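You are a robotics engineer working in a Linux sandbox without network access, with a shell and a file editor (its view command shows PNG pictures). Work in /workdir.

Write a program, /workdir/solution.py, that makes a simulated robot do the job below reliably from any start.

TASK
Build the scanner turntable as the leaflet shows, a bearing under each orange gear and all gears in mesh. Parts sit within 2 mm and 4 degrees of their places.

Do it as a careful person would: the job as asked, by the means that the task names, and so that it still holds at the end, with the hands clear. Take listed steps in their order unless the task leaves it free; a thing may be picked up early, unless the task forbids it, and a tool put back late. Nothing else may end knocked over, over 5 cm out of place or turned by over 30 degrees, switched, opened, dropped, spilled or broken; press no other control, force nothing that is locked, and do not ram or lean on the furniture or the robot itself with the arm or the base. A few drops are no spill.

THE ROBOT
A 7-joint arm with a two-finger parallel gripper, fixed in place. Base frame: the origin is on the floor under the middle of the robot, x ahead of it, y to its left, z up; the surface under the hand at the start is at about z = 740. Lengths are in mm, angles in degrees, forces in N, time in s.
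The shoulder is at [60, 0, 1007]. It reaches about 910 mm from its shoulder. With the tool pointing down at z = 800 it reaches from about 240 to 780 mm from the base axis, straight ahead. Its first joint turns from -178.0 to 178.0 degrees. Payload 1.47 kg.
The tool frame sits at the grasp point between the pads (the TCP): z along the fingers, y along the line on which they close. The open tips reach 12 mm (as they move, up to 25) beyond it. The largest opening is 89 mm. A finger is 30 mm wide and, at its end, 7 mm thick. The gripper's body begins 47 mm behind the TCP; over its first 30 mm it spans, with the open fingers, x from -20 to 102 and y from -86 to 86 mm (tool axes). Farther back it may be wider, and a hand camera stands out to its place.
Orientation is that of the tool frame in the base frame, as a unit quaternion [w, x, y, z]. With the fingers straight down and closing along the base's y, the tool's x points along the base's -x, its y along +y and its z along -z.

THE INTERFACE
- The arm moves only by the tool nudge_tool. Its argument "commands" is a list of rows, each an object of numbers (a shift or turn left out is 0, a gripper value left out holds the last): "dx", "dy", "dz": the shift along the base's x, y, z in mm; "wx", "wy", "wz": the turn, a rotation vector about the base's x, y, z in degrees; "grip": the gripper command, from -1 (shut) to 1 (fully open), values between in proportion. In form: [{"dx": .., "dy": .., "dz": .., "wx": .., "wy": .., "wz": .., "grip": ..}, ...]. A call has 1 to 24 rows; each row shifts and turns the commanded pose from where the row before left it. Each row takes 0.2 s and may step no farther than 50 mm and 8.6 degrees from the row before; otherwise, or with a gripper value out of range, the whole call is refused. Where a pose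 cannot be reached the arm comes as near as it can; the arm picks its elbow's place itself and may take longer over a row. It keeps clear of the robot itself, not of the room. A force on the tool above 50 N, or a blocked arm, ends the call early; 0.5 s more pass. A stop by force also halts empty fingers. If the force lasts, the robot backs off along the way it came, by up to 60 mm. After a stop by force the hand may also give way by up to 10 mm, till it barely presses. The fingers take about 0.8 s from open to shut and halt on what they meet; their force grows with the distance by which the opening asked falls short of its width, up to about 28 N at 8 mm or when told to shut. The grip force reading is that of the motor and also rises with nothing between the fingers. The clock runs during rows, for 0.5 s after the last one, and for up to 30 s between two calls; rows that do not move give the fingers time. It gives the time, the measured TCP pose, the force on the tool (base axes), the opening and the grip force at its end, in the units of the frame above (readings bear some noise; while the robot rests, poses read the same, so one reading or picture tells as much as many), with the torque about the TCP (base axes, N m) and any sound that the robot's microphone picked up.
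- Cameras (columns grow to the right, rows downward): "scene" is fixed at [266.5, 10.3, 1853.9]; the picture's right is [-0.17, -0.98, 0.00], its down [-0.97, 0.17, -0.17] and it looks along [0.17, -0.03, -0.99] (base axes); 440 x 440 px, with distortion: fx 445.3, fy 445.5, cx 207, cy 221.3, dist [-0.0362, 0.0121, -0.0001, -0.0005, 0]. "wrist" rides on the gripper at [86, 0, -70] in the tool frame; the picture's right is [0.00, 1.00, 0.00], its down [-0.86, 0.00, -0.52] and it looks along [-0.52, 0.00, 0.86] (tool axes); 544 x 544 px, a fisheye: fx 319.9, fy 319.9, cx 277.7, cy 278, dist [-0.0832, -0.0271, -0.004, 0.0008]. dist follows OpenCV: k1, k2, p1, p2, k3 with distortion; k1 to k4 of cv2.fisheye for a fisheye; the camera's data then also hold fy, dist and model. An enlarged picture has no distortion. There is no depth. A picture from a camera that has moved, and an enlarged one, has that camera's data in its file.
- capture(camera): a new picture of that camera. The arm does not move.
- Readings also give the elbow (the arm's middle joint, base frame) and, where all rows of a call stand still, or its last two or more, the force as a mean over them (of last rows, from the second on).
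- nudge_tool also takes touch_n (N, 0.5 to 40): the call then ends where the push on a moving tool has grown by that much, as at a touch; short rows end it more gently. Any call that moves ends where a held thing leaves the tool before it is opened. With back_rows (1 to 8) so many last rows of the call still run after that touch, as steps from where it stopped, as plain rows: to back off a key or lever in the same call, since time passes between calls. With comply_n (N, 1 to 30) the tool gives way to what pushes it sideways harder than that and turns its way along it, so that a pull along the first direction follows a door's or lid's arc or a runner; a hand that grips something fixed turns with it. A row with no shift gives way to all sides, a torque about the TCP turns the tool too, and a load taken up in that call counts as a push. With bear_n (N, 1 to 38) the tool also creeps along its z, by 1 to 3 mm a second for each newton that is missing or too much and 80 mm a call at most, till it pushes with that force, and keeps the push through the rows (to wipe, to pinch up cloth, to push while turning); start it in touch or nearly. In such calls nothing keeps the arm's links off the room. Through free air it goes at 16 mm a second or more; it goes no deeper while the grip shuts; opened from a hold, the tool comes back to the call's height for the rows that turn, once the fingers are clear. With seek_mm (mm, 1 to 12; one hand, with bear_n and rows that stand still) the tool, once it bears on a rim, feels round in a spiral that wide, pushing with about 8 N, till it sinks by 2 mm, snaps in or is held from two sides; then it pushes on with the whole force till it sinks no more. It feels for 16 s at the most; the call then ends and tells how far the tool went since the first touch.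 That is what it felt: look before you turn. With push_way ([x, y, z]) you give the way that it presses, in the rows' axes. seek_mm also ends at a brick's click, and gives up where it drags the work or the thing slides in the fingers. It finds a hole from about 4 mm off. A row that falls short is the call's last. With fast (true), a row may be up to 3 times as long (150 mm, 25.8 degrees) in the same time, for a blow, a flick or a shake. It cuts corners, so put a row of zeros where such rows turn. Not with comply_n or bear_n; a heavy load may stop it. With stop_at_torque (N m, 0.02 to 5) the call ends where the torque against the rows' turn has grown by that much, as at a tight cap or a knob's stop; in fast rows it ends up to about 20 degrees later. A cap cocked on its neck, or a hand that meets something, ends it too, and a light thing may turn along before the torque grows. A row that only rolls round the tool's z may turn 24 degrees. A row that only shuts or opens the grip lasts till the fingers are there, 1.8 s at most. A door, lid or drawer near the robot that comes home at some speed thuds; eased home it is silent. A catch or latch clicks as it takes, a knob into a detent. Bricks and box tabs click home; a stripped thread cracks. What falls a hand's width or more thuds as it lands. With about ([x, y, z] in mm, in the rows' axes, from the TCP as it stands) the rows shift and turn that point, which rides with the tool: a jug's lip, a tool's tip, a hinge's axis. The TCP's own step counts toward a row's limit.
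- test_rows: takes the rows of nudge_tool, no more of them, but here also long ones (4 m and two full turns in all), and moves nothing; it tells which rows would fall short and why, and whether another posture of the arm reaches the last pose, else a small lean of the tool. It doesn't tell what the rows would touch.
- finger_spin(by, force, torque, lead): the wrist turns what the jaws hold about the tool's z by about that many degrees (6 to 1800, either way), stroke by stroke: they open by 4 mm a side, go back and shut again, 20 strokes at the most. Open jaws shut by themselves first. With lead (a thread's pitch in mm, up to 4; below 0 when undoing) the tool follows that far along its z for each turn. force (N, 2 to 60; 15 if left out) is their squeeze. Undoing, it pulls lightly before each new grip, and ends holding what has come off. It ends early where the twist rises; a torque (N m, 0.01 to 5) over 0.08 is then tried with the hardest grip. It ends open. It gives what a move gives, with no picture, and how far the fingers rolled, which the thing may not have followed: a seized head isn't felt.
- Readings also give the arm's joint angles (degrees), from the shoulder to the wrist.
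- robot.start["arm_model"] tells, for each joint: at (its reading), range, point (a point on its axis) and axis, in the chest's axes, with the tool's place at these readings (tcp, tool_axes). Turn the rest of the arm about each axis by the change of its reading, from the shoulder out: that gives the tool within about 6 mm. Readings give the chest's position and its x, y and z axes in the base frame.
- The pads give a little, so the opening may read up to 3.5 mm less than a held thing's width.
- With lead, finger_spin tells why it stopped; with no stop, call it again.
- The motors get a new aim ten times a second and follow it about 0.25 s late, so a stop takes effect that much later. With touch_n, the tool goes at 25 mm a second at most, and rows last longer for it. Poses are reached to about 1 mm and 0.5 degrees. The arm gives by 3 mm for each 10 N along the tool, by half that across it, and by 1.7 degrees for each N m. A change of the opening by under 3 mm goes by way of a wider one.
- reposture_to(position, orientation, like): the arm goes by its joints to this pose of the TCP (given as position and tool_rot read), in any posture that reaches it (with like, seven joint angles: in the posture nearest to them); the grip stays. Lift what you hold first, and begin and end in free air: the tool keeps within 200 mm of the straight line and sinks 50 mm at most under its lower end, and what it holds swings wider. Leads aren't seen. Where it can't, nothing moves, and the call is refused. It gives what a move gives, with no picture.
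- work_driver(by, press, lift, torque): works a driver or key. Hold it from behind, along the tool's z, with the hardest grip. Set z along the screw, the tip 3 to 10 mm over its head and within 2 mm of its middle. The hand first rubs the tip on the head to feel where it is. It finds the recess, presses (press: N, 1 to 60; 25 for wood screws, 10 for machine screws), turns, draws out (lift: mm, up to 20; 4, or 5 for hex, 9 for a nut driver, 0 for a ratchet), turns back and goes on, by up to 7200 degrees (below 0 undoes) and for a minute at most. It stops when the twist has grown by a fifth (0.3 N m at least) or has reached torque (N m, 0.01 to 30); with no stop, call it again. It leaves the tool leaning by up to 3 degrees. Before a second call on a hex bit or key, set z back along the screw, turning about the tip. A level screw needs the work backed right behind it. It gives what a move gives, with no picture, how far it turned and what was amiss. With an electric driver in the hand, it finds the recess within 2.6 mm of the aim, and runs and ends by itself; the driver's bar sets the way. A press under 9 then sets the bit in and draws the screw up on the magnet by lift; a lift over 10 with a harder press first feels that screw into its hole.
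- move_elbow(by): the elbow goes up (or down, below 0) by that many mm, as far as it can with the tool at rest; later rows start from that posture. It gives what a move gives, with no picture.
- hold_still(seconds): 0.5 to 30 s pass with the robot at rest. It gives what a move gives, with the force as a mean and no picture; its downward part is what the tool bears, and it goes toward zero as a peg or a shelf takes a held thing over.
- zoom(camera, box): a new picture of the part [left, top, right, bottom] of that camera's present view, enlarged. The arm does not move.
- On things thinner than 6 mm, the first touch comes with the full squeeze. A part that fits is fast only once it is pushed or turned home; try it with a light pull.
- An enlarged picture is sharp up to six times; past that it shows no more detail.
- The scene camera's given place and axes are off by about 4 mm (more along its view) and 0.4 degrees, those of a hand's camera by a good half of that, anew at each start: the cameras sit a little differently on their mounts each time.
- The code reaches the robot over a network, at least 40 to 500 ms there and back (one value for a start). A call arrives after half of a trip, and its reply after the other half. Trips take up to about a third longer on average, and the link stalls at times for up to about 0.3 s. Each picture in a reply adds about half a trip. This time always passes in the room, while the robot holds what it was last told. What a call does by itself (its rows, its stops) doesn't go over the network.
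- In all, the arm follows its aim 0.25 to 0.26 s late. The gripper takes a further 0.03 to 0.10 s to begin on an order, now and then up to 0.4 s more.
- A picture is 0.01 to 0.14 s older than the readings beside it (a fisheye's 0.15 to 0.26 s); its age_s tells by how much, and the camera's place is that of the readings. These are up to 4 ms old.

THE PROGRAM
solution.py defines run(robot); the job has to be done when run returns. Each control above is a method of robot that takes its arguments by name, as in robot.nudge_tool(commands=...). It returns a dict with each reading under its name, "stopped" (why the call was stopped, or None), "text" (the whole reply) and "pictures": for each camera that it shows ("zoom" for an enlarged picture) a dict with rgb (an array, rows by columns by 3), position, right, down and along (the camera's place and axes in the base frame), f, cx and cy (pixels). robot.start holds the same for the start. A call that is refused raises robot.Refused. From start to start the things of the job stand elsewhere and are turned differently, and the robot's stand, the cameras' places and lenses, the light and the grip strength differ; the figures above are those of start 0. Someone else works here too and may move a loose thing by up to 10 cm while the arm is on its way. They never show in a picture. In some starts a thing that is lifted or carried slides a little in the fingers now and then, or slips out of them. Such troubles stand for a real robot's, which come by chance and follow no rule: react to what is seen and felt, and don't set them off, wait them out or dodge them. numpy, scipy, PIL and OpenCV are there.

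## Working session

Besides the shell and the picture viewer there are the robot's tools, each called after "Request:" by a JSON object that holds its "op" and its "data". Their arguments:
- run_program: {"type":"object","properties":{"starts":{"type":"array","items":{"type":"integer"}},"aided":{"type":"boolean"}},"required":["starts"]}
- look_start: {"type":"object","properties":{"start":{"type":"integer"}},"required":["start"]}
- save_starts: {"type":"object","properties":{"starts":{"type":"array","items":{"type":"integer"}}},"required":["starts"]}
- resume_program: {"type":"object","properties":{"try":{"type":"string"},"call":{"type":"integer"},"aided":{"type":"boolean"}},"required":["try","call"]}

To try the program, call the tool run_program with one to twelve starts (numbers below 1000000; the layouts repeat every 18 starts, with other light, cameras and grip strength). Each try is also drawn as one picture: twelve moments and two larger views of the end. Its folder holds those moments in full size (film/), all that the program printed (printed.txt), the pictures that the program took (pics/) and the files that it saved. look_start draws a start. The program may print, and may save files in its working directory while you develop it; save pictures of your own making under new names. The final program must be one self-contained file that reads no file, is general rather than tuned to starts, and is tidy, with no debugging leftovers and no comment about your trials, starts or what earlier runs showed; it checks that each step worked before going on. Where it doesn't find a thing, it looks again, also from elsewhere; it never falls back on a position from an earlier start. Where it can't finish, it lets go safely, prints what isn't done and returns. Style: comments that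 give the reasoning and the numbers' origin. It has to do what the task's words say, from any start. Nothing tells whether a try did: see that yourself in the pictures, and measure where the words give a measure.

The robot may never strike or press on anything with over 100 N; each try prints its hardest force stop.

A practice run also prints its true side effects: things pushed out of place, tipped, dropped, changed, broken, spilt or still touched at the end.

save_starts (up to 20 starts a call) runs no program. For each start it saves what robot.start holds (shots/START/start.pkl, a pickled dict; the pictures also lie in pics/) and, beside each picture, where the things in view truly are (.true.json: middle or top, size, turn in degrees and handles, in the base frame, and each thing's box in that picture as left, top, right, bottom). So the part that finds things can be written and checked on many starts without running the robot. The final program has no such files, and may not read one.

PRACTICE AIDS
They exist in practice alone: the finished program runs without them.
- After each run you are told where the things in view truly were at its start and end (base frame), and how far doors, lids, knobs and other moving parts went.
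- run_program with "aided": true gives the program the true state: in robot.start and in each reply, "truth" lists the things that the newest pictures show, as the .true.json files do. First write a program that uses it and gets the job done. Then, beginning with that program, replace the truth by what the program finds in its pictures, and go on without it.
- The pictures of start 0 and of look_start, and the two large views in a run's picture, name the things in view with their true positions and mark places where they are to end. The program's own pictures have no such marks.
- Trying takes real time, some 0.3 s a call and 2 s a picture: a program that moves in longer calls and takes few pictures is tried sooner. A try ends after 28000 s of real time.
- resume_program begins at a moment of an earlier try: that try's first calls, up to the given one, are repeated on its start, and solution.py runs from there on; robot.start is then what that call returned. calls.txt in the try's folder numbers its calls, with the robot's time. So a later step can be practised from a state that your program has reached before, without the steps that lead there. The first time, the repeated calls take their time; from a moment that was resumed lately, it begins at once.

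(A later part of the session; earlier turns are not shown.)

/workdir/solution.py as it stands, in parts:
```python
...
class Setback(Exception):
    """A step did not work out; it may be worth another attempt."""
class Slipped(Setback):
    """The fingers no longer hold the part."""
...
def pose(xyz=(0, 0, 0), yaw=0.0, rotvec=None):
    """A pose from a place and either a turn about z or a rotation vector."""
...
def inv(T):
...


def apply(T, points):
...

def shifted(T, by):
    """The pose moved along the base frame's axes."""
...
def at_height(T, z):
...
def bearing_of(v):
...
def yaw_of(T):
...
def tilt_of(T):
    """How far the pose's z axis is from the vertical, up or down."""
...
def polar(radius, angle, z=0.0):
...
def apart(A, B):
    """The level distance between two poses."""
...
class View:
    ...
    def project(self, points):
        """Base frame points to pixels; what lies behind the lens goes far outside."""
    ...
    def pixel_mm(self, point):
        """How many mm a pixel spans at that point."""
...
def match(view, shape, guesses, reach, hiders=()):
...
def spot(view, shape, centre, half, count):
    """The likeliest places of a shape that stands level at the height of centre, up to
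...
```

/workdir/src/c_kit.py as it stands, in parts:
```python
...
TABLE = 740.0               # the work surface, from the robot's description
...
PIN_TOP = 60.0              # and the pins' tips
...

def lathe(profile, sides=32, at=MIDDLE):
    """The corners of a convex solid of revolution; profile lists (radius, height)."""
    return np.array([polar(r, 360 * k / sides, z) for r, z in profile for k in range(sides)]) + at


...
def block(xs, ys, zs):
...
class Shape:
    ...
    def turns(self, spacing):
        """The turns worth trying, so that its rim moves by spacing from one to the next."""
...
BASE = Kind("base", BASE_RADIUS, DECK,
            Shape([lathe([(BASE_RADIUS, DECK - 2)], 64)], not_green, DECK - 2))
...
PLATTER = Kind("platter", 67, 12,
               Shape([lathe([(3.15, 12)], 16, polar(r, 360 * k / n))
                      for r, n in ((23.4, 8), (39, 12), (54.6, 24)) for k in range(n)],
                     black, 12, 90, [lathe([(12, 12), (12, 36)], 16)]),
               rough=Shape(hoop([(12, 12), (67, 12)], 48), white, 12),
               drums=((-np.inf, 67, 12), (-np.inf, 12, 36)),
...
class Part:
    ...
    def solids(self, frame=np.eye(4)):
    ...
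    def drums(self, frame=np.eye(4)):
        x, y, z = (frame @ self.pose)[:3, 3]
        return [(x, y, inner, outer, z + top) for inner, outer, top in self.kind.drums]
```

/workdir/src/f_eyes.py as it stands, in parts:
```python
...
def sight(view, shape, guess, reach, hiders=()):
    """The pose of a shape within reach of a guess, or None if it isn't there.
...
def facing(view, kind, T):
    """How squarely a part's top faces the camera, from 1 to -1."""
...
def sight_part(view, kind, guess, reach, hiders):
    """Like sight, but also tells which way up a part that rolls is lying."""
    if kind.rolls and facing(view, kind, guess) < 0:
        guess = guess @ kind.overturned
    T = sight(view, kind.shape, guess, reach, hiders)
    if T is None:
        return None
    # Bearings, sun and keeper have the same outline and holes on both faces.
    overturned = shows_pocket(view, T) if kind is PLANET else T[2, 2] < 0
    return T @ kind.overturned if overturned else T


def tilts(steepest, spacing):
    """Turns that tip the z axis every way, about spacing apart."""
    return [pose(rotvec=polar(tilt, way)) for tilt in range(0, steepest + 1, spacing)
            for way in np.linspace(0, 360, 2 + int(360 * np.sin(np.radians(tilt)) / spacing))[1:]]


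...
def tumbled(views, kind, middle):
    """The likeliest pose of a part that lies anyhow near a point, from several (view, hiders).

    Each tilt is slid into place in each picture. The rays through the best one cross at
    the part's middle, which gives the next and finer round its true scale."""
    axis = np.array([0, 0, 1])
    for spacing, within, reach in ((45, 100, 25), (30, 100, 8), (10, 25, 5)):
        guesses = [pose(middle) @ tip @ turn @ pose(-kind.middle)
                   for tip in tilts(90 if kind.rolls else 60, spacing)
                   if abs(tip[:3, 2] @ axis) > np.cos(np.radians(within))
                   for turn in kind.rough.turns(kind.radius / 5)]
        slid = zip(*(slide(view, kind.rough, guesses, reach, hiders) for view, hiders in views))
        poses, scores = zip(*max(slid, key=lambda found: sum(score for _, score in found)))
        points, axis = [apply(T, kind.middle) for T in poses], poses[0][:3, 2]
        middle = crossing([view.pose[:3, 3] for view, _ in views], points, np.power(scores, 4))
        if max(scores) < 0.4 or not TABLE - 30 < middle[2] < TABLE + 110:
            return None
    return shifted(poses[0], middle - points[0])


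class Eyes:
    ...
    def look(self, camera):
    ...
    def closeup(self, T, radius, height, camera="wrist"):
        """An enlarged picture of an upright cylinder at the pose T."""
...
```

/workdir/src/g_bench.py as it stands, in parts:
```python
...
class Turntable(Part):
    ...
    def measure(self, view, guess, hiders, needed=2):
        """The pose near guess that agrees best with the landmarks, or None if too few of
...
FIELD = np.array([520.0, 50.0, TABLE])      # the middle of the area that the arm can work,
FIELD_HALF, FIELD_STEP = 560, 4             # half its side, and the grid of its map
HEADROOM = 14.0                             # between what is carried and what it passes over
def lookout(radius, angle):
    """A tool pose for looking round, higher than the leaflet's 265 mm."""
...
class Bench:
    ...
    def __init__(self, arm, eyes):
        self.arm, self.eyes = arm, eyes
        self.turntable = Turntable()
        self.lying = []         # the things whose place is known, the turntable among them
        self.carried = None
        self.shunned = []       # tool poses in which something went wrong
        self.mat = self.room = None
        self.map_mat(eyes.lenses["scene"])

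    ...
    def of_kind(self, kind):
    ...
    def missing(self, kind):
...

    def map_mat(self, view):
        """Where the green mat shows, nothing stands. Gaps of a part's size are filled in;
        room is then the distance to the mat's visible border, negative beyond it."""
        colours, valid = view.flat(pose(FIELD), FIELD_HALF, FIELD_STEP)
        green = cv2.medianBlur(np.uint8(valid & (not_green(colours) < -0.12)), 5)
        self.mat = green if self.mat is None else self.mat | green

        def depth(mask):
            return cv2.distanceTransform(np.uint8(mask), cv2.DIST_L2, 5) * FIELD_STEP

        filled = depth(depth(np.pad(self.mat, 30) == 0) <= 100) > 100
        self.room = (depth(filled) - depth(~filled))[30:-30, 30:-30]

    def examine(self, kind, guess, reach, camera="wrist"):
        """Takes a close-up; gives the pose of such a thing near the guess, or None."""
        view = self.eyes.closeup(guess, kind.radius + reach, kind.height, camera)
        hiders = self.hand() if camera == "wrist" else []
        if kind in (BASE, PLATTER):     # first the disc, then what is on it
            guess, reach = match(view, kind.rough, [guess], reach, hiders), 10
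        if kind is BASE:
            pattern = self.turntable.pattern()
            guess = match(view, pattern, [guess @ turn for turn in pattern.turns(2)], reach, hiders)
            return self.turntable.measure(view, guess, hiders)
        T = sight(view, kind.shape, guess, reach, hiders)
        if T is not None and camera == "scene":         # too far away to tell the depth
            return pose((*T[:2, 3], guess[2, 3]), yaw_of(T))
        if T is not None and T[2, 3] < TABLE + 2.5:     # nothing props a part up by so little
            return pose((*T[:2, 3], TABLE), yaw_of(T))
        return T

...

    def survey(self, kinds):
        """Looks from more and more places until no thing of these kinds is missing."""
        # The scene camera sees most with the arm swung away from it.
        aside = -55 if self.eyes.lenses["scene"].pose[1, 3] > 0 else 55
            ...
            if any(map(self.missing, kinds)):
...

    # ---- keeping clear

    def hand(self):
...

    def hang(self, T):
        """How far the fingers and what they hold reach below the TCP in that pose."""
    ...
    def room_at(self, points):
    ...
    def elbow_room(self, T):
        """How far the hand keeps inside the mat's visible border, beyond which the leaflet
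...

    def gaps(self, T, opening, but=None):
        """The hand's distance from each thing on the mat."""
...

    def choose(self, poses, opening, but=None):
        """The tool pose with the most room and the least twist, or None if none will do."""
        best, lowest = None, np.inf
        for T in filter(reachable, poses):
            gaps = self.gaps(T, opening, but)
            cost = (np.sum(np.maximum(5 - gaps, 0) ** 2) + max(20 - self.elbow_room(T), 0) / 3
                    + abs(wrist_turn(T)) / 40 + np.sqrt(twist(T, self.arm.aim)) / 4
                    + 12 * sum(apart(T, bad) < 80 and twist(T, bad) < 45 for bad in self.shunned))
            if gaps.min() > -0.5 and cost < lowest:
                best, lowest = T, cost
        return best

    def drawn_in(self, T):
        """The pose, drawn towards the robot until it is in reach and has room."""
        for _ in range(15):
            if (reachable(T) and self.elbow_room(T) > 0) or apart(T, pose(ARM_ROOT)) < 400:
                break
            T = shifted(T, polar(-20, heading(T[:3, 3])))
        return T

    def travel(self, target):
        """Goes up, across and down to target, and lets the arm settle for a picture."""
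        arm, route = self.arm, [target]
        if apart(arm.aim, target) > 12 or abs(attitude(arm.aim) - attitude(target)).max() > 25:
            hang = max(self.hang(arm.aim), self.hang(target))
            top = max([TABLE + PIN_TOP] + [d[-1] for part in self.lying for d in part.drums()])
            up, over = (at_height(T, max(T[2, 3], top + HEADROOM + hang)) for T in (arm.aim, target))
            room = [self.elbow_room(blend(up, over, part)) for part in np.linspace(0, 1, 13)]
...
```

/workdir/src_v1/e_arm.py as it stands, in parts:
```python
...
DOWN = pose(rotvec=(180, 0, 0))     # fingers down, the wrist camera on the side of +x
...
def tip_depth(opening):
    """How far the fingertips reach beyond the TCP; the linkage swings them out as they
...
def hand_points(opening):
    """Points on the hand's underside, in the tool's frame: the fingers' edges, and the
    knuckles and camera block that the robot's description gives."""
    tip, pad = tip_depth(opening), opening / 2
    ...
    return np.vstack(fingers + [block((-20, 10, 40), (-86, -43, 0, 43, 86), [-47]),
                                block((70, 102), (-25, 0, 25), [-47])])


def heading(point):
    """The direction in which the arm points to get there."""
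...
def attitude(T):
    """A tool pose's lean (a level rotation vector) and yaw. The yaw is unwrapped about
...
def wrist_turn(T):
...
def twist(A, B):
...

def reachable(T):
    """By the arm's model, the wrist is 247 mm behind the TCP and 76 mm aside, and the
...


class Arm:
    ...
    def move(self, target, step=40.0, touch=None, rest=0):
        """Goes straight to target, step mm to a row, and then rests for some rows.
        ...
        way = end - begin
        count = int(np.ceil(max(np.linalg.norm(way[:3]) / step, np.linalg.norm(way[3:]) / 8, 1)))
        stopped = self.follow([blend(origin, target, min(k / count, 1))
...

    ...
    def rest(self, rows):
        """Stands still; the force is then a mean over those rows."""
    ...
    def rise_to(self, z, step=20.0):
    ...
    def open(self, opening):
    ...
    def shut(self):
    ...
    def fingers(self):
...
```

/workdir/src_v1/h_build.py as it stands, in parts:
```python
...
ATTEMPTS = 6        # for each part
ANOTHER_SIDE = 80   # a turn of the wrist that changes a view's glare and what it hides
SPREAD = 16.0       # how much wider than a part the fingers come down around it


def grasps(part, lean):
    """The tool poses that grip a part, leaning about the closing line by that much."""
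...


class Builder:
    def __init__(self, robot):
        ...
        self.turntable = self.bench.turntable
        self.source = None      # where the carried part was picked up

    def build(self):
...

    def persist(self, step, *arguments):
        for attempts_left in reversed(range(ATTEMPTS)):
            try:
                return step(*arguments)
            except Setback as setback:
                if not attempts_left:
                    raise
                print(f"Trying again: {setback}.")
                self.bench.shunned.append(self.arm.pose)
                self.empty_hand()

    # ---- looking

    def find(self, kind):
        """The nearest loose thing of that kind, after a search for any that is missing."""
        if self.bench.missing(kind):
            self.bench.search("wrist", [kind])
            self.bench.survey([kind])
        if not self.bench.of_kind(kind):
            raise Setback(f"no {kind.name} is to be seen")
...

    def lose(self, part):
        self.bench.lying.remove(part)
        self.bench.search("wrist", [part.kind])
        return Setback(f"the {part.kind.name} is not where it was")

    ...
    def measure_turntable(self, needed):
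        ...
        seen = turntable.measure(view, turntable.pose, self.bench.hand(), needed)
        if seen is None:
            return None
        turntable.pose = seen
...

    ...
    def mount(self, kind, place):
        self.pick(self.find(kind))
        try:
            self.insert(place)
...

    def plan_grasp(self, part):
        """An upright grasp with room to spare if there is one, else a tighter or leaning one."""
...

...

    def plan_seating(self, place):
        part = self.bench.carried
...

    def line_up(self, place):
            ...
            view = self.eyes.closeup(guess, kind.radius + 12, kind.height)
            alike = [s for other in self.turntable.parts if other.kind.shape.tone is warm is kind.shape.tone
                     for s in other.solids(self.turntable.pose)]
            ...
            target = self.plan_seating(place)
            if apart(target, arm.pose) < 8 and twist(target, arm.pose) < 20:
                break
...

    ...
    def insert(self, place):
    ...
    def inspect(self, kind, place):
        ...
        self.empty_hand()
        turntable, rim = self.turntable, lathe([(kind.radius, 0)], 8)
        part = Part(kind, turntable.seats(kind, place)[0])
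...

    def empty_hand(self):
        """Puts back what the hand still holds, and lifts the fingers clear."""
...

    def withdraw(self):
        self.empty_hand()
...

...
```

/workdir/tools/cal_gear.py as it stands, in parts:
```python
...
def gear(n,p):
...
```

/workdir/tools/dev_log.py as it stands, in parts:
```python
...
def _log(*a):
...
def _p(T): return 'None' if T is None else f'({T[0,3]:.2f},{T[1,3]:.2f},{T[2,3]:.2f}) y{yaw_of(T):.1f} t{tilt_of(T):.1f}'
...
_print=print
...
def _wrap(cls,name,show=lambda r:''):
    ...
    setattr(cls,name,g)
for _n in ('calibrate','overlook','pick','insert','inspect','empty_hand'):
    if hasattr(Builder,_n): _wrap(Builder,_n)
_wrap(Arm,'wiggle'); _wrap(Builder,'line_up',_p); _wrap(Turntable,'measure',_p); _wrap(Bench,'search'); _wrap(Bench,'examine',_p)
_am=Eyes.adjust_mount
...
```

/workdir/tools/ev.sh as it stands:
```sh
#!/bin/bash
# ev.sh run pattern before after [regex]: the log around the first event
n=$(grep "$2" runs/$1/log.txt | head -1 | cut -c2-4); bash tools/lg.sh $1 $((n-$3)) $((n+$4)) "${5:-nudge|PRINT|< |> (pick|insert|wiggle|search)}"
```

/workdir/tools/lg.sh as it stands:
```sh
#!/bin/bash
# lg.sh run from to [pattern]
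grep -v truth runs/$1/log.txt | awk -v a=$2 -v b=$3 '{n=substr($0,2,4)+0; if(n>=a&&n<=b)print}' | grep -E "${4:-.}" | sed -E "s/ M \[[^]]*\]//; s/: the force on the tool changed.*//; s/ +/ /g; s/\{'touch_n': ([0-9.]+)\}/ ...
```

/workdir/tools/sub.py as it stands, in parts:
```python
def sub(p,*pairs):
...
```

```bash
cd /workdir && python - <<'E'
import sys; sys.path.insert(0,'tools')
from sub import sub
sub('f_eyes.py',
("""    axis = np.array([0, 0, 1])
    for spacing, within, reach in ((45, 100, 25), (30, 100, 8), (10, 25, 5)):
""","""    axis, steepest = np.array([0, 0, 1]), 90 if kind.rolls else 60
    for spacing, within, reach in ((steepest // 3, 180, 25), (steepest // 3, 180, 8), (10, 25, 5)):
"""),
("tilts(90 if kind.rolls else 60, spacing)","tilts(steepest, spacing)"))
sub('c_kit.py',
("""        x, y, z = (frame @ self.pose)[:3, 3]
        return [(x, y, inner, outer, z + top) for inner, outer, top in self.kind.drums]
""","""        \"\"\"The room it takes, as upright (x, y, inner radius, outer radius, top).\"\"\"
        T = frame @ self.pose
        x, y, _ = apply(T, self.kind.middle)
        return [(x, y, inner, outer, T[2, 3] + max(top * T[2, 2], 0) + outer * np.hypot(*T[:2, 2]))
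                for inner, outer, top in self.kind.drums]
"""),
("def lathe(","""MISTAKABLE = {red: (red, warm), warm: (warm,), blue: (), white: (white,), not_green: (white, blue)}


def lathe("""))
sub('e_arm.py',
("""                                block((70, 102), (-25, 0, 25), [-47])])""",
"""                                block((70, 102), (-25, 0, 25), [-47]),
                                block([-50], (-40, 0, 40), (-100, -140, -180))])"""),
("""the fingers' edges, and the
    knuckles and camera block that the robot's description gives.""","""the fingers' edges, the
    knuckles and camera block that the robot's description gives, and the wrist's back."""),
("np.linalg.norm(way[3:]) / 8","np.linalg.norm(way[3:]) / 7"))
sub('g_bench.py',
("""        self.shunned = [] ""","""        self.glimpses = []      # (score, point) of what looked like a part, but not a level one
        self.shunned = [] """),
("""    def map_mat(self, view):""",'''    def lookalikes(self, kind, but=None):
        """The known parts, loose or seated, that might be taken for one of this kind."""
        seated = [Part(part.kind, base.pose @ part.pose)
                  for base in self.of_kind(BASE) for part in base.parts]
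        return [part for part in self.lying + seated
                if part is not but and part.kind.rough.tone in MISTAKABLE[kind.rough.tone]]

    def camouflage(self, kind, but=None):
        """The solids against which such a part shows no edge: for a gear, the other gears."""
        gears = self.lookalikes(kind, but) if kind.shape.tone is warm else []
        return [solid for gear in gears for solid in gear.solids()]

    def map_mat(self, view):'''),
(("    def examine(self","    def survey("),'''    def examine(self, part, reach, camera="wrist"):
        """Takes a close-up of where a thing should be; gives its pose, or None."""
        kind, guess = part.kind, part.pose
        view = self.eyes.closeup(guess, kind.radius + reach, kind.height, camera)
        hiders = (self.hand() if camera == "wrist" else []) + self.camouflage(kind, but=part)
        if kind in (BASE, PLATTER):     # first the disc, then what is on it
            guess, reach = match(view, kind.rough, [guess], reach, hiders), 10
        if kind is BASE:
            pattern = self.turntable.pattern()
            guess = match(view, pattern, [guess @ turn for turn in pattern.turns(2)], reach, hiders)
            return self.turntable.measure(view, guess, hiders)
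        if camera == "wrist":
            return sight_part(view, kind, guess, reach, hiders)
        T = sight(view, kind.shape, guess, reach, hiders)       # too far off to tell the depth
        return None if T is None else pose((*T[:2, 3], guess[2, 3]), yaw_of(T))

    def is_new(self, view, kind, T):
        """Whether a sighting is more than a known part over again."""
        uv = view.project([apply(part.pose, (0, 0, part.kind.shape.face))
                           for part in [Part(kind, T), *self.lookalikes(kind)]])
        return np.all(np.linalg.norm(uv[1:] - uv[0], axis=1) * view.pixel_mm(T[:3, 3]) > 12)

    def candidates(self, view, kind):
        """The likely places of such a thing, best first: on the table, and on top of the
        larger things, where a part may have fallen."""
        spots = spot(view, kind.rough, FIELD, FIELD_HALF, 8)
        for x, y, _, outer, top in self.drums():
            if outer > 50 and kind is not BASE:
                spots += spot(view, kind.rough, (x, y, top), outer, 5)
        return [(T, score) for T, score in sorted(spots, key=lambda s: -s[1])
                if score > 0.3 and self.room_at(T[:3, 3]) > -100]

    def search(self, camera, kinds):
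        """Looks for missing things of these kinds in one picture and its close-ups."""
        view = self.eyes.look(camera)
        if camera == "scene":
            self.map_mat(view)
        for kind in filter(self.missing, kinds):
            failures = 0
            for guess, score in self.candidates(view, kind):
                if not self.missing(kind) or failures == 5 or not self.is_new(view, kind, guess):
                    continue
                T = self.examine(Part(kind, guess), 12, camera)
                if T is None:
                    failures += 1
                    self.glimpses.append((score, apply(guess, kind.middle)))
                elif kind is BASE:
                    self.turntable.pose = T
                    self.lying.append(self.turntable)
                elif self.is_new(view, kind, T):
                    self.lying.append(Part(kind, T))

'''),
("""    # ---- keeping clear
""",'''    def walk_round(self, kind, middle):
        """Looks at a glimpse from three sides, for a part that is tilted or on its rim."""
        views = []
        for turn in (-110, 0, 110):
            self.travel(self.drawn_in(pose((*middle[:2], TABLE + 150), heading(middle) + turn) @ DOWN))
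            views.append((self.eyes.closeup(pose(middle - (0, 0, 10)), kind.radius + 25, 40),
                          self.hand() + self.camouflage(kind)))
        guess = tumbled(views, kind, middle)
        if guess is not None:
            views.sort(key=lambda seen: -abs(facing(seen[0], kind, guess)))
            poses = [sight_part(view, kind, guess, 4, hiders) for view, hiders in views]
            self.lying += [Part(kind, T) for T in poses if T is not None][:1]

    def hunt(self, kind):
        """Looks for a thing that has fallen or been moved: from here, from elsewhere, and
        at last closely at whatever resembled it."""
        self.glimpses, visited = [], []
        self.search("wrist", [kind])
        self.survey([kind])
        for _, middle in sorted(self.glimpses, key=lambda glimpse: -glimpse[0]):
            fresh = all(np.linalg.norm((middle - other)[:2]) > 25 for other in visited)
            if fresh and self.missing(kind) and kind is not BASE and len(visited) < 6:
                visited.append(middle)
                self.walk_round(kind, middle)

    # ---- keeping clear

    def drums(self, but=None):
        return [drum for part in self.lying if part is not but for drum in part.drums()]

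    def skyline(self, T, radius):
        """The height of the tallest thing within that distance of a pose."""
        return max([TABLE] + [top for x, y, _, outer, top in self.drums()
                              if apart(T, pose((x, y, 0))) < outer + radius])

    def clearing(self):
        """The point on the mat, in easy reach, that is farthest from everything."""
        def room(T):
            return min([self.room_at(T[:3, 3])[0] + 50]
                       + [apart(T, pose((x, y, 0))) - outer for x, y, _, outer, _ in self.drums()])

        return max((lookout(radius, angle) for radius in range(380, 541, 20)
                    for angle in range(-40, 51, 3)), key=room)[:3, 3]
'''),
(("    def gaps(self","    def drawn_in"),'''    def choose(self, poses, opening, but=None):
        """The tool pose with the most room and the least twist, or None if none will do."""
        x, y, inner, outer, top = np.array(self.drums(but) + [(0, 0, -np.inf, np.inf, TABLE)]).T
        hand, best, lowest = hand_points(opening), None, np.inf
        for T in filter(reachable, poses):
            p = apply(T, hand)
            r = np.hypot(p[:, :1] - x, p[:, 1:2] - y)
            gaps = np.max([inner - r, r - outer, p[:, 2:] - top], axis=0).min(axis=0)
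            if gaps.min() < -0.5:
                continue
            cost = (np.sum(np.maximum(5 - gaps, 0) ** 2) + max(20 - self.elbow_room(T), 0) / 3
                    + abs(wrist_turn(T)) / 40 + np.sqrt(twist(T, self.arm.aim)) / 4
                    + 12 * sum(apart(T, bad) < 80 and twist(T, bad) < 45 for bad in self.shunned))
            if cost < lowest:
                best, lowest = T, cost
        return best

'''),
("""            top = max([TABLE + PIN_TOP] + [d[-1] for part in self.lying for d in part.drums()])
""","""            top = max(TABLE + PIN_TOP, self.skyline(target, np.inf))
"""))
sub('f_eyes.py',
("""    # Bearings, sun and keeper have""","""    if T[2, 3] < TABLE + 2.5 and T[2, 2] > 0:      # nothing props a part up by so little
        T = pose((*T[:2, 3], TABLE), yaw_of(T))
    # Bearings, sun and keeper have"""))
sub('h_build.py',
(("def grasps(part, lean):","class Builder:"),'''LEANS = range(-30, 61, 6)   # beyond these the camera or the wrist would meet the table


def leaning(lean):
    """The hand pointing down, then turned about its closing line so that the camera rises."""
    return DOWN @ pose(rotvec=(0, lean, 0))


def grasps(part, lean):
    """The tool poses that grip a part for seating, leaning by that much either way."""
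    kind, poses = part.kind, []
    for signed in {lean, -lean}:
        # A leaning finger reaches deepest at one corner; a round part is taken near it.
        corner = 0.0 if kind.hollow else -np.clip(signed, -9, 9)
        height = kind.grip_height + (15 - abs(corner)) * np.sin(np.radians(lean))
        hand = leaning(signed) @ inv(pose((corner, 0, tip_depth(kind.grip_width))))
        poses += [part.pose @ pose(polar(kind.grip_offset, line, height), line + turn) @ hand
                  for line in kind.grip_lines for turn in kind.grip_turns]
    return poses


def rim_grasps(part, lean):
    """The tool poses that grip a round part's rim, with the fingers at that angle to its
    axis and their tips just past its middle."""
    kind = part.kind
    return [part.pose @ pose(kind.middle, line + 90) @ leaning(lean)
            @ inv(pose((corner, 0, tip_depth(kind.grip_width) - kind.radius / 5)))
            for line in kind.grip_lines for corner in (-11, 0, 11)]


def face_grasps(part):
    """The tool poses that pinch the outer 9 mm of a round part's two faces."""
    kind = part.kind
    return [part.pose @ pose(kind.middle, line) @ pose(rotvec=(side, 0, 0))
            @ pose((0, 0, 9 - kind.radius - tip_depth(kind.height)))
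            for line in range(0, 360, 10) for side in (90, -90)]


def grasp_options(part):
    """Sets of tool poses with the width that they grip, the most useful first."""
    kind = part.kind
    for lean in range(0, 31, 6):
        yield grasps(part, lean), kind.grip_width
    if kind.rolls:
        # These serve to right a fallen part: it is set down with the hand leaning by up to
        # 60. From 120 or less it then tips onto its underside, from 150 it stands on its rim.
        for lean in (45, 60, 75, 90, 105, 120, -45, -60, -75, -90, 150, 156):
            yield rim_grasps(part, lean), kind.grip_width
        yield face_grasps(part), kind.height


'''),
("""        self.source = None      # where the carried part was picked up
""",""),
("""            self.bench.search("wrist", [kind])
            self.bench.survey([kind])
""","""            self.bench.hunt(kind)
"""),
("""        self.bench.search("wrist", [part.kind])
        return Setback""","""        return Setback"""),
("""        self.pick(self.find(kind))
        try:""","""        self.take_upright(kind)
        try:"""),
(("    def plan_grasp(self","    def plan_seating"),'''    def take_upright(self, kind):
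        """Picks up such a part; a fallen one is turned and set down until it lies right."""
        for _ in range(5):
            self.pick(self.find(kind))
            if self.bench.carried.pose[2, 2] < -0.8:
                return
            self.empty_hand()
        raise Setback(f"the {kind.name} cannot be turned upright")

    def plan_grasp(self, part):
        """The best grasp that has room: the tool's pose, the width and the opening for it."""
        for poses, width in grasp_options(part):
            poses = [T for T in poses if T[2, 2] < -0.8]    # from above, more or less
            for opening in (width + SPREAD, width + 6):
                grasp = self.bench.choose(poses, opening, but=part)
                if grasp is not None:
                    return grasp, width, opening
        raise Setback(f"the hand cannot get at the {part.kind.name}")

    def backed_off(self, grasp, width, gap):
        """The grasp drawn back along the fingers until they clear what is near by a gap."""
        tips = apply(grasp, (0, 0, tip_depth(width)))[2]
        return grasp @ pose((0, 0, (self.bench.skyline(grasp, 40) + gap - tips) / grasp[2, 2]))

    def pick(self, part):
        arm, bench, kind = self.arm, self.bench, part.kind
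        grasp, width, opening = self.plan_grasp(part)
        for _ in range(4):      # until it lies right under the hand
            arm.open(opening)
            bench.travel(self.backed_off(grasp, width, 20))
            seen = bench.examine(part, 20)
            if seen is None:
                raise self.lose(part)
            part.pose, planned = seen, grasp
            grasp, width, opening = self.plan_grasp(part)
            if close_by(grasp, planned):
                break
        bench.travel(self.backed_off(grasp, width, 8))
        arm.open(opening)
        if arm.move(grasp, 3, touch=4) and arm.pose[2, 3] > grasp[2, 3] + 2:
            raise Setback(f"the hand met something beside the {kind.name}")
        arm.shut()
        if abs(arm.opening - width) > 3:
            raise Setback(f"the fingers closed to {arm.opening:.0f} mm, not on the {kind.name}")
        arm.held = arm.opening
        bench.lying.remove(part)
        bench.carried = Part(kind, inv(arm.pose) @ part.pose)

'''),
(("            alike = [s for","            if seen is None:\n                raise Setback(f\"the {kind.name} cannot be made"),
"""            seen = sight(view, kind.shape, guess, 12, arm.fingers() + self.bench.camouflage(kind))
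"""),
("apart(target, arm.pose) < 8 and twist(target, arm.pose) < 20","close_by(target, arm.pose)"),
(("    def empty_hand(self):","    def withdraw"),'''    def put_down(self):
        """Sets the held part on a clear piece of the mat, as upright as the hand can lean."""
        arm, bench, part = self.arm, self.bench, self.bench.carried
        hand = max(map(leaning, LEANS), key=lambda T: (T @ part.pose)[2, 2] - tilt_of(T) / 300)
        clearing = bench.clearing()
        # The wrist is freest when the hand leans across the arm.
        poses = [pose(yaw=heading(clearing) + turn) @ hand for turn in (-110, -90, -60, 60, 90, 110)]
        poses = [shifted(T, clearing - apply(T @ part.pose, part.kind.middle)) for T in poses]
        target = bench.choose([at_height(T, TABLE + bench.hang(T)) for T in poses],
                              arm.opening + SPREAD)
        if target is None:
            raise Setback(f"there is no room to set the {part.kind.name} down")
        bench.travel(shifted(target, (0, 0, 20)))
        arm.move(shifted(target, (0, 0, -8)), 1.5, touch=3)
        bench.lying.append(Part(part.kind, settled(part.kind, arm.pose @ part.pose)))
        arm.open(arm.opening + SPREAD)

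    def empty_hand(self):
        """Puts down what the hand still holds, and lifts the fingers clear."""
        if self.arm.held:
            self.put_down()
        elif self.arm.squeezing:
            self.arm.open(self.arm.opening + 8)
        self.bench.carried = None
        self.arm.rise_to(TABLE + 125, 10)

'''),
(("    def persist(self","    # ---- looking"),'''    def persist(self, step, *arguments):
        """Does a step with an empty hand, and again after a setback."""
        for attempts_left in reversed(range(ATTEMPTS)):
            try:
                self.empty_hand()
                return step(*arguments)
            except Setback as setback:
                if not attempts_left:
                    raise
                print(f"Trying again: {setback}.")
                self.bench.shunned.append(self.arm.pose)

'''),
("""        self.empty_hand()
        turntable, rim =""","""        turntable, rim ="""),
("""        self.empty_hand()
        self.arm.rise_to(TABLE + 180)""","""        self.persist(self.arm.rise_to, TABLE + 180)"""),
("class Builder:",'''def settled(kind, T):
    """Where a part comes to rest that is let go on the table in that pose."""
    if tilt_of(T) > 70:     # beyond its tipping point, so on its rim
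        return T
    return pose((*apply(T, kind.middle)[:2], TABLE), yaw_of(T))


class Builder:'''),
("SPREAD = 16.0       # how much wider than a part the fingers come down around it\n\n\n","SPREAD = 16.0       # how much wider than a part the fingers come down around it\n"))
sub('e_arm.py',("def reachable(T):",'''def close_by(A, B):
    """Whether two tool poses differ by little but their height."""
    return apart(A, B) < 10 and abs(attitude(A) - attitude(B)).max() < 20


def reachable(T):'''))
sub('g_bench.py',("if apart(arm.aim, target) > 12 or abs(attitude(arm.aim) - attitude(target)).max() > 25:",
"if apart(arm.aim, target) > 18 or abs(attitude(arm.aim) - attitude(target)).max() > 25:"))
sub('/workdir/tools/dev_log.py',("'inspect','empty_hand')","'inspect','put_down')"),("_wrap(Bench,'search');","_wrap(Bench,'search'); _wrap(Bench,'walk_round'); _wrap(Builder,'plan_grasp',lambda r:_p(r[0])+f' w{r[1]} o{r[2]}');"))
E
cat > tools/dev_inject.py <<'E'


# ======================= DEV: injected drops =======================
_rng=[None]; _dropped=set()
_ins=Builder.insert
def _insert(self,place):
    arm,bench=self.arm,self.bench; kind=bench.carried.kind
    if _rng[0] is None: _rng[0]=np.random.default_rng(int(arm.robot.start['position'][0]*10)+SEED)
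    rng=_rng[0]; key=(kind.name,tuple(place))
    if key not in _dropped:
        _dropped.add(key)
        if rng.random()<P_DROP:
            T=shifted(self.plan_seating(place),(0,0,max(PIN_TOP,kind.entry)+HEADROOM-kind.seat))
            back=0 if rng.random()<0.4 else rng.uniform(0,70)
            T=shifted(T,polar(back,bearing_of((arm.pose-T)[:2,3]))+polar(rng.uniform(0,4),rng.uniform(0,360)))
            bench.travel(T); arm.open(arm.opening+12); arm.rest(3)
            _log('INJECT',kind.name,round(back)); _print('* drop',kind.name,round(back))
            raise Slipped('test')
    return _ins(self,place)
Builder.insert=_insert
_pr2=print
def print(*a):
    if 'test' in str(a[0]) or 'not in its seat' in str(a[0]): _log('PRINT',*a)
    else: _pr2(*a)
SEED=0; P_DROP=0.7
E
bash tools/build.sh tools/dev_log.py tools/dev_inject.py; python -m pyflakes solution.py 2>/dev/null | head
```

```text
(no output)
```

Request:
{"op": "run_program", "data": {"starts": [11,12,13,14], "aided": true}}

```text
start 11: the program ran to its end; ended at 658 s after 390 calls; force stops 0; side effects: none; picture: runs/021_start11/film.png
truly, at the start (base frame, mm): turntable base middle [609.0, -9.0, 770.0], turned -94.0 degrees; ball bearing middle [741.0, -34.0, 743.0], turned -98.0 degrees; planet gear middle [476.0, 80.0, 747.0], turned -53.0 degrees; ball bearing middle [492.0, -177.0, 743.0], turned 121.0 degrees; planet gear middle [478.0, -51.0, 747.0], turned -71.0 degrees; ball bearing middle [438.0, -147.0, 743.0], turned 52.0 degrees; planet gear middle [388.0, -46.0, 747.0], turned 28.0 degrees; sun gear middle [568.0, 203.0, 747.0], turned -127.0 degrees; ring gear middle [581.0, 337.0, 755.0], turned 118.0 degrees; gear keeper middle [658.0, 132.0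, 744.0], turned -111.0 degrees; turntable platter middle [658.0, -185.0, 758.0], turned 20.0 degrees; stepper driver middle [516.0, -419.0, 756.0], turned -93.0 degrees; stepper driver middle [564.0, -420.0, 756.0], turned -86.0 degrees; antistatic pad middle [540.0, -450.0, 742.0], turned -90.0 degrees; stepper driver middle [518.0, -478.0, 756.0], turned -96.0 degrees; stepper driver middle [563.0, -480.0, 756.0], turned -83.0 degrees
truly, at the end (base frame, mm): turntable base middle [287.0, -327.0, 770.0], turned 116.0 degrees; ball bearing middle [289.0, -293.0, 779.0], turned -107.0 degrees; planet gear middle [476.0, 80.0, 747.0], turned -53.0 degrees; ball bearing middle [315.0, -346.0, 779.0], turned -8.0 degrees; planet gear middle [478.0, -51.0, 747.0], turned -71.0 degrees; ball bearing middle [260.0, -291.0, 777.0], turned 97.0 degrees; planet gear middle [388.0, -46.0, 747.0], turned 28.0 degrees; sun gear middle [287.0, -327.0, 783.0], turned 124.0 degrees; ring gear middle [581.0, 337.0, 755.0], turned 118.0 degrees; gear keeper middle [658.0, 132.0, 744.0], turned -111.0 degrees; turntable platter middle [658.0, -185.0, 758.0], turned 20.0 degrees; stepper driver middle [516.0, -419.0, 756.0], turned -93.0 degrees; stepper driver middle [518.0, -478.0, 756.0], turned -96.0 degrees; antistatic pad middle [540.0, -450.0, 742.0], turned -90.0 degrees; stepper driver middle [564.0, -420.0, 756.0], turned -86.0 degrees; stepper driver middle [563.0, -480.0, 756.0], turned -83.0 degrees
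* drop bearing 0
Trying again: the bearing is not where it was.
* drop bearing 0
Looking where it fell: the part slipped out of the fingers.
Looking where it fell: the part slipped out of the fingers.
Trying again: the sun gear cannot be seated as it is held.
Trying again: no base is to be seen.
Trying again: no base is to be seen.
Trying again: no base is to be seen.
Trying again: no base is to be seen.
Trying again: no base is to be seen.
Trying again: no base is to be seen.
Trying again: the hand met something beside the sun gear.
Stopped: the hand met something beside the sun gear.
Not done: sun gear, planet gear, planet gear, planet gear, ring gear, keeper, platter.
calls 390 t 657.9 cpu 151

start 12: the program ran to its end; ended at 538 s after 330 calls; force stops 0; side effects: none; picture: runs/021_start12/film.png
truly, at the start (base frame, mm): turntable base middle [655.0, 162.0, 770.0], turned -86.0 degrees; ball bearing middle [659.0, 419.0, 743.0], turned -95.0 degrees; planet gear middle [413.0, 19.0, 747.0], turned -142.0 degrees; ball bearing middle [521.0, 23.0, 743.0], turned -101.0 degrees; planet gear middle [538.0, 153.0, 747.0], turned -95.0 degrees; ball bearing middle [605.0, 272.0, 743.0], turned 61.0 degrees; planet gear middle [536.0, -62.0, 747.0], turned 145.0 degrees; sun gear middle [587.0, 354.0, 747.0], turned -135.0 degrees; ring gear middle [710.0, 325.0, 755.0], turned -2.0 degrees; gear keeper middle [520.0, 270.0, 744.0], turned 2.0 degrees; turntable platter middle [681.0, -95.0, 758.0], turned 5.0 degrees; stepper driver middle [566.0, -319.0, 756.0], turned -93.0 degrees; stepper driver middle [614.0, -320.0, 756.0], turned -86.0 degrees; antistatic pad middle [590.0, -350.0, 742.0], turned -90.0 degrees; stepper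 driver middle [568.0, -378.0, 756.0], turned -96.0 degrees; stepper driver middle [613.0, -380.0, 756.0], turned -83.0 degrees
truly, at the end (base frame, mm): turntable base middle [656.0, 161.0, 770.0], turned -86.0 degrees; ball bearing middle [690.0, 164.0, 779.0], turned 163.0 degrees; planet gear middle [641.0, 130.0, 783.0], turned -131.0 degrees; ball bearing middle [637.0, 189.0, 779.0], turned -179.0 degrees; planet gear middle [637.0, 189.0, 783.0], turned 158.0 degrees; ball bearing middle [641.0, 131.0, 779.0], turned 10.0 degrees; planet gear middle [690.0, 155.0, 794.0], turned 171.0 degrees; sun gear middle [656.0, 161.0, 783.0], turned 112.0 degrees; ring gear middle [710.0, 325.0, 755.0], turned -2.0 degrees; gear keeper middle [520.0, 270.0, 744.0], turned 2.0 degrees; turntable platter middle [681.0, -95.0, 758.0], turned 5.0 degrees; stepper driver middle [566.0, -319.0, 756.0], turned -93.0 degrees; stepper driver middle [568.0, -378.0, 756.0], turned -96.0 degrees; antistatic pad middle [590.0, -350.0, 742.0], turned -90.0 degrees; stepper driver middle [614.0, -320.0, 756.0], turned -86.0 degrees; stepper driver middle [613.0, -380.0, 756.0], turned -83.0 degrees
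* drop bearing 18
* drop bearing 0
* drop bearing 20
* drop sun gear 0
* drop planet gear 0
* drop planet gear 50
* drop planet gear 7
Trying again: the hand cannot get at the planet gear.
Trying again: the hand cannot get at the planet gear.
Trying again: the hand cannot get at the planet gear.
Trying again: the hand cannot get at the planet gear.
Stopped: the hand cannot get at the planet gear.
Not done: planet gear, ring gear, keeper, platter.
calls 330 t 535.7 cpu 24

start 13: the program ran to its end; ended at 220 s after 140 calls; force stops 0; side effects: none; picture: runs/021_start13/film.png
truly, at the start (base frame, mm): turntable base middle [620.0, 44.0, 770.0], turned -86.0 degrees; ball bearing middle [724.0, 68.0, 743.0], turned -1.0 degrees; planet gear middle [418.0, 23.0, 747.0], turned 35.0 degrees; ball bearing middle [426.0, -192.0, 743.0], turned 167.0 degrees; planet gear middle [483.0, 166.0, 747.0], turned -39.0 degrees; ball bearing middle [590.0, 155.0, 743.0], turned 93.0 degrees; planet gear middle [349.0, -60.0, 747.0], turned -111.0 degrees; sun gear middle [683.0, 223.0, 747.0], turned 131.0 degrees; ring gear middle [596.0, 366.0, 755.0], turned 70.0 degrees; gear keeper middle [369.0, 215.0, 744.0], turned -142.0 degrees; turntable platter middle [585.0, -140.0, 758.0], turned 21.0 degrees; stepper driver middle [516.0, -369.0, 756.0], turned -93.0 degrees; stepper driver middle [518.0, -428.0, 756.0], turned -96.0 degrees; stepper driver middle [564.0, -370.0, 756.0], turned -86.0 degrees; antistatic pad middle [540.0, -400.0, 742.0], turned -90.0 degrees; stepper driver middle [563.0, -430.0, 756.0], turned -83.0 degrees
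truly, at the end (base frame, mm): turntable base middle [621.0, 45.0, 770.0], turned -87.0 degrees; ball bearing middle [606.0, 14.0, 779.0], turned -164.0 degrees; ball bearing middle [638.0, 28.0, 777.0], turned -161.0 degrees; planet gear middle [483.0, 166.0, 747.0], turned -39.0 degrees; ball bearing middle [603.0, 73.0, 779.0], turned 97.0 degrees; planet gear middle [349.0, -60.0, 747.0], turned -111.0 degrees; sun gear middle [683.0, 223.0, 747.0], turned 131.0 degrees; ring gear middle [596.0, 366.0, 755.0], turned 70.0 degrees; gear keeper middle [369.0, 215.0, 744.0], turned -142.0 degrees; turntable platter middle [585.0, -140.0, 758.0], turned 21.0 degrees; leaflet middle [863.0, 53.0, 873.0], turned -89.0 degrees; magnifying glass middle [820.0, -270.0, 749.0], turned 176.0 degrees; stepper driver middle [564.0, -370.0, 756.0], turned -86.0 degrees; fan bridge middle [665.0, -380.0, 747.0], turned -87.0 degrees; stepper driver middle [516.0, -369.0, 756.0], turned -93.0 degrees
* drop bearing 0
* drop bearing 0
* drop bearing 8
Trying again: the hand met something beside the bearing.
Trying again: the hand met something beside the bearing.
Trying again: the hand met something beside the bearing.
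Trying again: the hand met something beside the bearing.
Stopped: the hand met something beside the bearing.
Not done: bearing, sun gear, planet gear, planet gear, planet gear, ring gear, keeper, platter.
calls 140 t 219.6 cpu 12

start 14: the program ran to its end; ended at 654 s after 434 calls; force stops 0; side effects: none; picture: runs/021_start14/film.png
truly, at the start (base frame, mm): turntable base middle [554.0, 81.0, 770.0], turned -90.0 degrees; ball bearing middle [323.0, 135.0, 743.0], turned -82.0 degrees; planet gear middle [427.0, 138.0, 747.0], turned 61.0 degrees; ball bearing middle [334.0, -191.0, 743.0], turned 44.0 degrees; planet gear middle [475.0, -240.0, 747.0], turned -4.0 degrees; ball bearing middle [574.0, 284.0, 743.0], turned 19.0 degrees; planet gear middle [523.0, -74.0, 747.0], turned -114.0 degrees; sun gear middle [465.0, 251.0, 747.0], turned -84.0 degrees; ring gear middle [694.0, 276.0, 755.0], turned -122.0 degrees; gear keeper middle [342.0, -50.0, 744.0], turned 140.0 degrees; turntable platter middle [653.0, -98.0, 758.0], turned 18.0 degrees
truly, at the end (base frame, mm): turntable base middle [555.0, 81.0, 770.0], turned -89.0 degrees; ring gear middle [556.0, 81.0, 789.0], turned -57.0 degrees; turntable platter middle [556.0, 82.0, 814.0], turned 61.0 degrees; leaflet middle [867.0, -43.0, 873.0], turned -90.0 degrees; magnifying glass middle [820.0, -320.0, 749.0], turned 176.0 degrees
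* drop bearing 0
* drop bearing 0
* drop bearing 57
* drop sun gear 29
* drop planet gear 61
Trying again: the planet gear is not where it was.
Trying again: the planet gear is not where it was.
Trying again: the planet gear is not where it was.
* drop planet gear 0
Looking where it fell: the part slipped out of the fingers.
* drop keeper 28
* drop platter 2
The turntable is built.
calls 434 t 654.0 cpu 49
```

```bash
cd /workdir && bash tools/ev.sh 021_start11 "cannot be seated" 34 8 | cut -c1-150
```

```text
[127 193] nudge 3 [569.3, 202.2, 844.5] F [1.9, 0.2, -0.3] w 33.6 j7 -10.4 
[128 197] nudge 21 [599.1, 43.4, 846.7] F [-0.4, -0.3, 0.0] w 0.0 j7 64.6 stopped in row 16: the held thing left the tool; the commanded pose is now t
[129 199] nudge 3 [599.0, 44.7, 846.7] F [0.2, 0.8, -0.3] w 0.0 j7 64.6 
[129 199] PRINT Looking where it fell: the part slipped out of the fingers.
[130 200] nudge 1 [599.0, 44.7, 846.7] F [0.4, 0.6, 0.2] w 7.8 j7 64.6 
[131 201] nudge 2 [598.9, 43.9, 865.2] F [-0.1, 0.2, -0.9] w 7.8 j7 64.6 
[132 202] nudge 3 [585.9, 47.8, 885.2] F [0.9, 0.2, 0.4] w 7.8 j7 70.5 
[133 202] < measure (609.96,-8.73,740.00) y115.9 t0.0
[134 206] nudge 13 [550.6, -16.8, 885.5] F [0.9, 0.4, 0.0] w 7.8 j7 -8.8 
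[135 206] < measure (609.94,-8.74,740.00) y115.9 t0.0
[135 206] PRINT Trying again: the sun gear is not in its seat.
[135 206] > search wrist 
[137 206] < examine (602.36,52.26,774.00) y12.6 t0.0
[137 206] > pick sun gear
[137 206] < plan_grasp (602.36,52.26,806.65) y57.6 t0.0 w33.5 o49.5
[138 209] nudge 1 [550.7, -16.6, 885.5] F [0.4, 0.1, 0.2] w 49.5 j7 -8.8 
[139 212] nudge 10 [602.1, 51.7, 845.5] F [-0.3, 0.4, 0.3] w 49.5 j7 -49.4 
[140 212] < examine (602.20,52.10,774.00) y12.5 t0.0
[140 212] < plan_grasp (602.20,52.10,806.65) y57.5 t0.0 w33.5 o49.5
[141 214] nudge 3 [601.7, 51.9, 832.2] F [0.3, -0.2, -0.5] w 49.5 j7 -49.2 
[142 216] nudge 9 t4 [601.9, 51.7, 806.6] F [0.0, -0.8, 0.6] w 49.5 j7 -48.8 
[143 218] nudge 1 [601.8, 51.7, 806.6] F [0.7, -0.1, 0.3] w 33.5 j7 -48.8 
[143 218] > insert 
[144 219] nudge 2 [601.8, 52.6, 847.9] F [0.1, -0.2, 0.9] w 33.5 j7 -49.3 
[145 221] nudge 24 [603.7, 37.1, 846.4] F [0.0, 0.1, -0.1] w 0.2 j7 -5.1 stopped in row 9: the held thing left the tool; the commanded pose is now the
[146 222] nudge 3 [603.7, 37.3, 846.5] F [0.5, -0.5, -0.7] w 0.2 j7 -5.1 
[146 222] PRINT Looking where it fell: the part slipped out of the fingers.
[147 224] nudge 1 [603.7, 37.3, 846.5] F [0.1, 0.6, -0.1] w 8.3 j7 -5.1 
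[148 225] nudge 2 [603.6, 38.1, 863.9] F [0.0, -0.6, 0.1] w 8.3 j7 -5.1 
[149 226] nudge 5 [548.9, -12.6, 884.3] F [-0.4, -0.1, -0.3] w 8.3 j7 -6.1 
[150 226] < measure (609.87,-8.81,740.00) y116.0 t0.0
[151 230] nudge 14 [596.0, 49.1, 885.2] F [0.3, 0.3, -0.2] w 8.3 j7 78.3 
[152 230] < measure (609.81,-8.79,740.00) y116.0 t0.0
[152 230] PRINT Trying again: the sun gear is not in its seat.
[152 230] > search wrist 
[154 230] < examine (625.02,96.69,746.32) y-0.1 t20.4
[154 230] > pick sun gear
[154 230] < plan_grasp (623.90,85.35,776.91) y74.7 t20.4 w33.5 o49.5
[155 234] nudge 1 [595.9, 49.0, 885.1] F [0.9, 0.1, 0.6] w 48.7 j7 78.3 
[156 239] nudge 22 [623.4, 70.4, 843.2] F [1.1, 0.8, 0.0] w 48.7 j7 -84.8 
[157 240] nudge 3 [622.4, 70.3, 818.4] F [-0.5, 0.4, -1.2] w 48.7 j7 -85.4 
[158 240] < examine (625.00,97.71,746.70) y0.1 t20.4
[158 240] < plan_grasp (623.89,86.37,777.29) y74.9 t20.4 w33.5 o49.5
[159 242] nudge 3 [622.8, 77.3, 805.2] F [0.5, 0.3, -0.1] w 48.7 j7 -85.1 
[160 245] nudge 10 t4 [624.1, 88.0, 776.2] F [-1.4, 0.2, -0.3] w 48.7 j7 -84.8 
[161 246] nudge 1 [624.1, 87.9, 776.4] F [-0.1, 0.0, 0.5] w 33.8 j7 -84.8 
[161 246] > insert 
[161 246] PRINT Trying again: the sun gear cannot be seated as it is held.
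[162 248] nudge 3 [622.8, 88.1, 849.3] F [0.7, 0.0, 0.5] w 33.8 j7 -82.5 
[163 251] nudge 12 [331.5, 261.5, 849.6] F [0.4, -0.1, -0.1] w 33.8 j7 -66.5 
[164 252] nudge 4 [331.8, 266.2, 792.5] F [0.1, 0.0, -0.4] w 33.8 j7 -55.7 
[165 256] nudge 20 t3 [333.5, 267.5, 772.1] F [0.2, 0.0, 0.4] w 33.8 j7 -50.4 stopped in row 16
[166 258] nudge 3 [333.5, 267.4, 772.1] F [-0.1, -0.1, -0.1] w 33.8 j7 -50.4 
[167 259] nudge 1 [333.3, 267.9, 772.1] F [-0.2, -0.3, -0.4] w 49.5 j7 -50.7 
[168 262] nudge 10 [332.3, 268.1, 866.3] F [-0.1, -1.0, -0.3] w 49.5 j7 -66.7 
[168 262] > pick sun gear
[168 262] < plan_grasp (334.08,266.36,772.65) y104.0 t0.0 w33.5 o49.5
[169 264] nudge 5 [337.3, 264.7, 797.7] F [-0.8, 0.1, -0.1] w 49.5 j7 -57.5 
```

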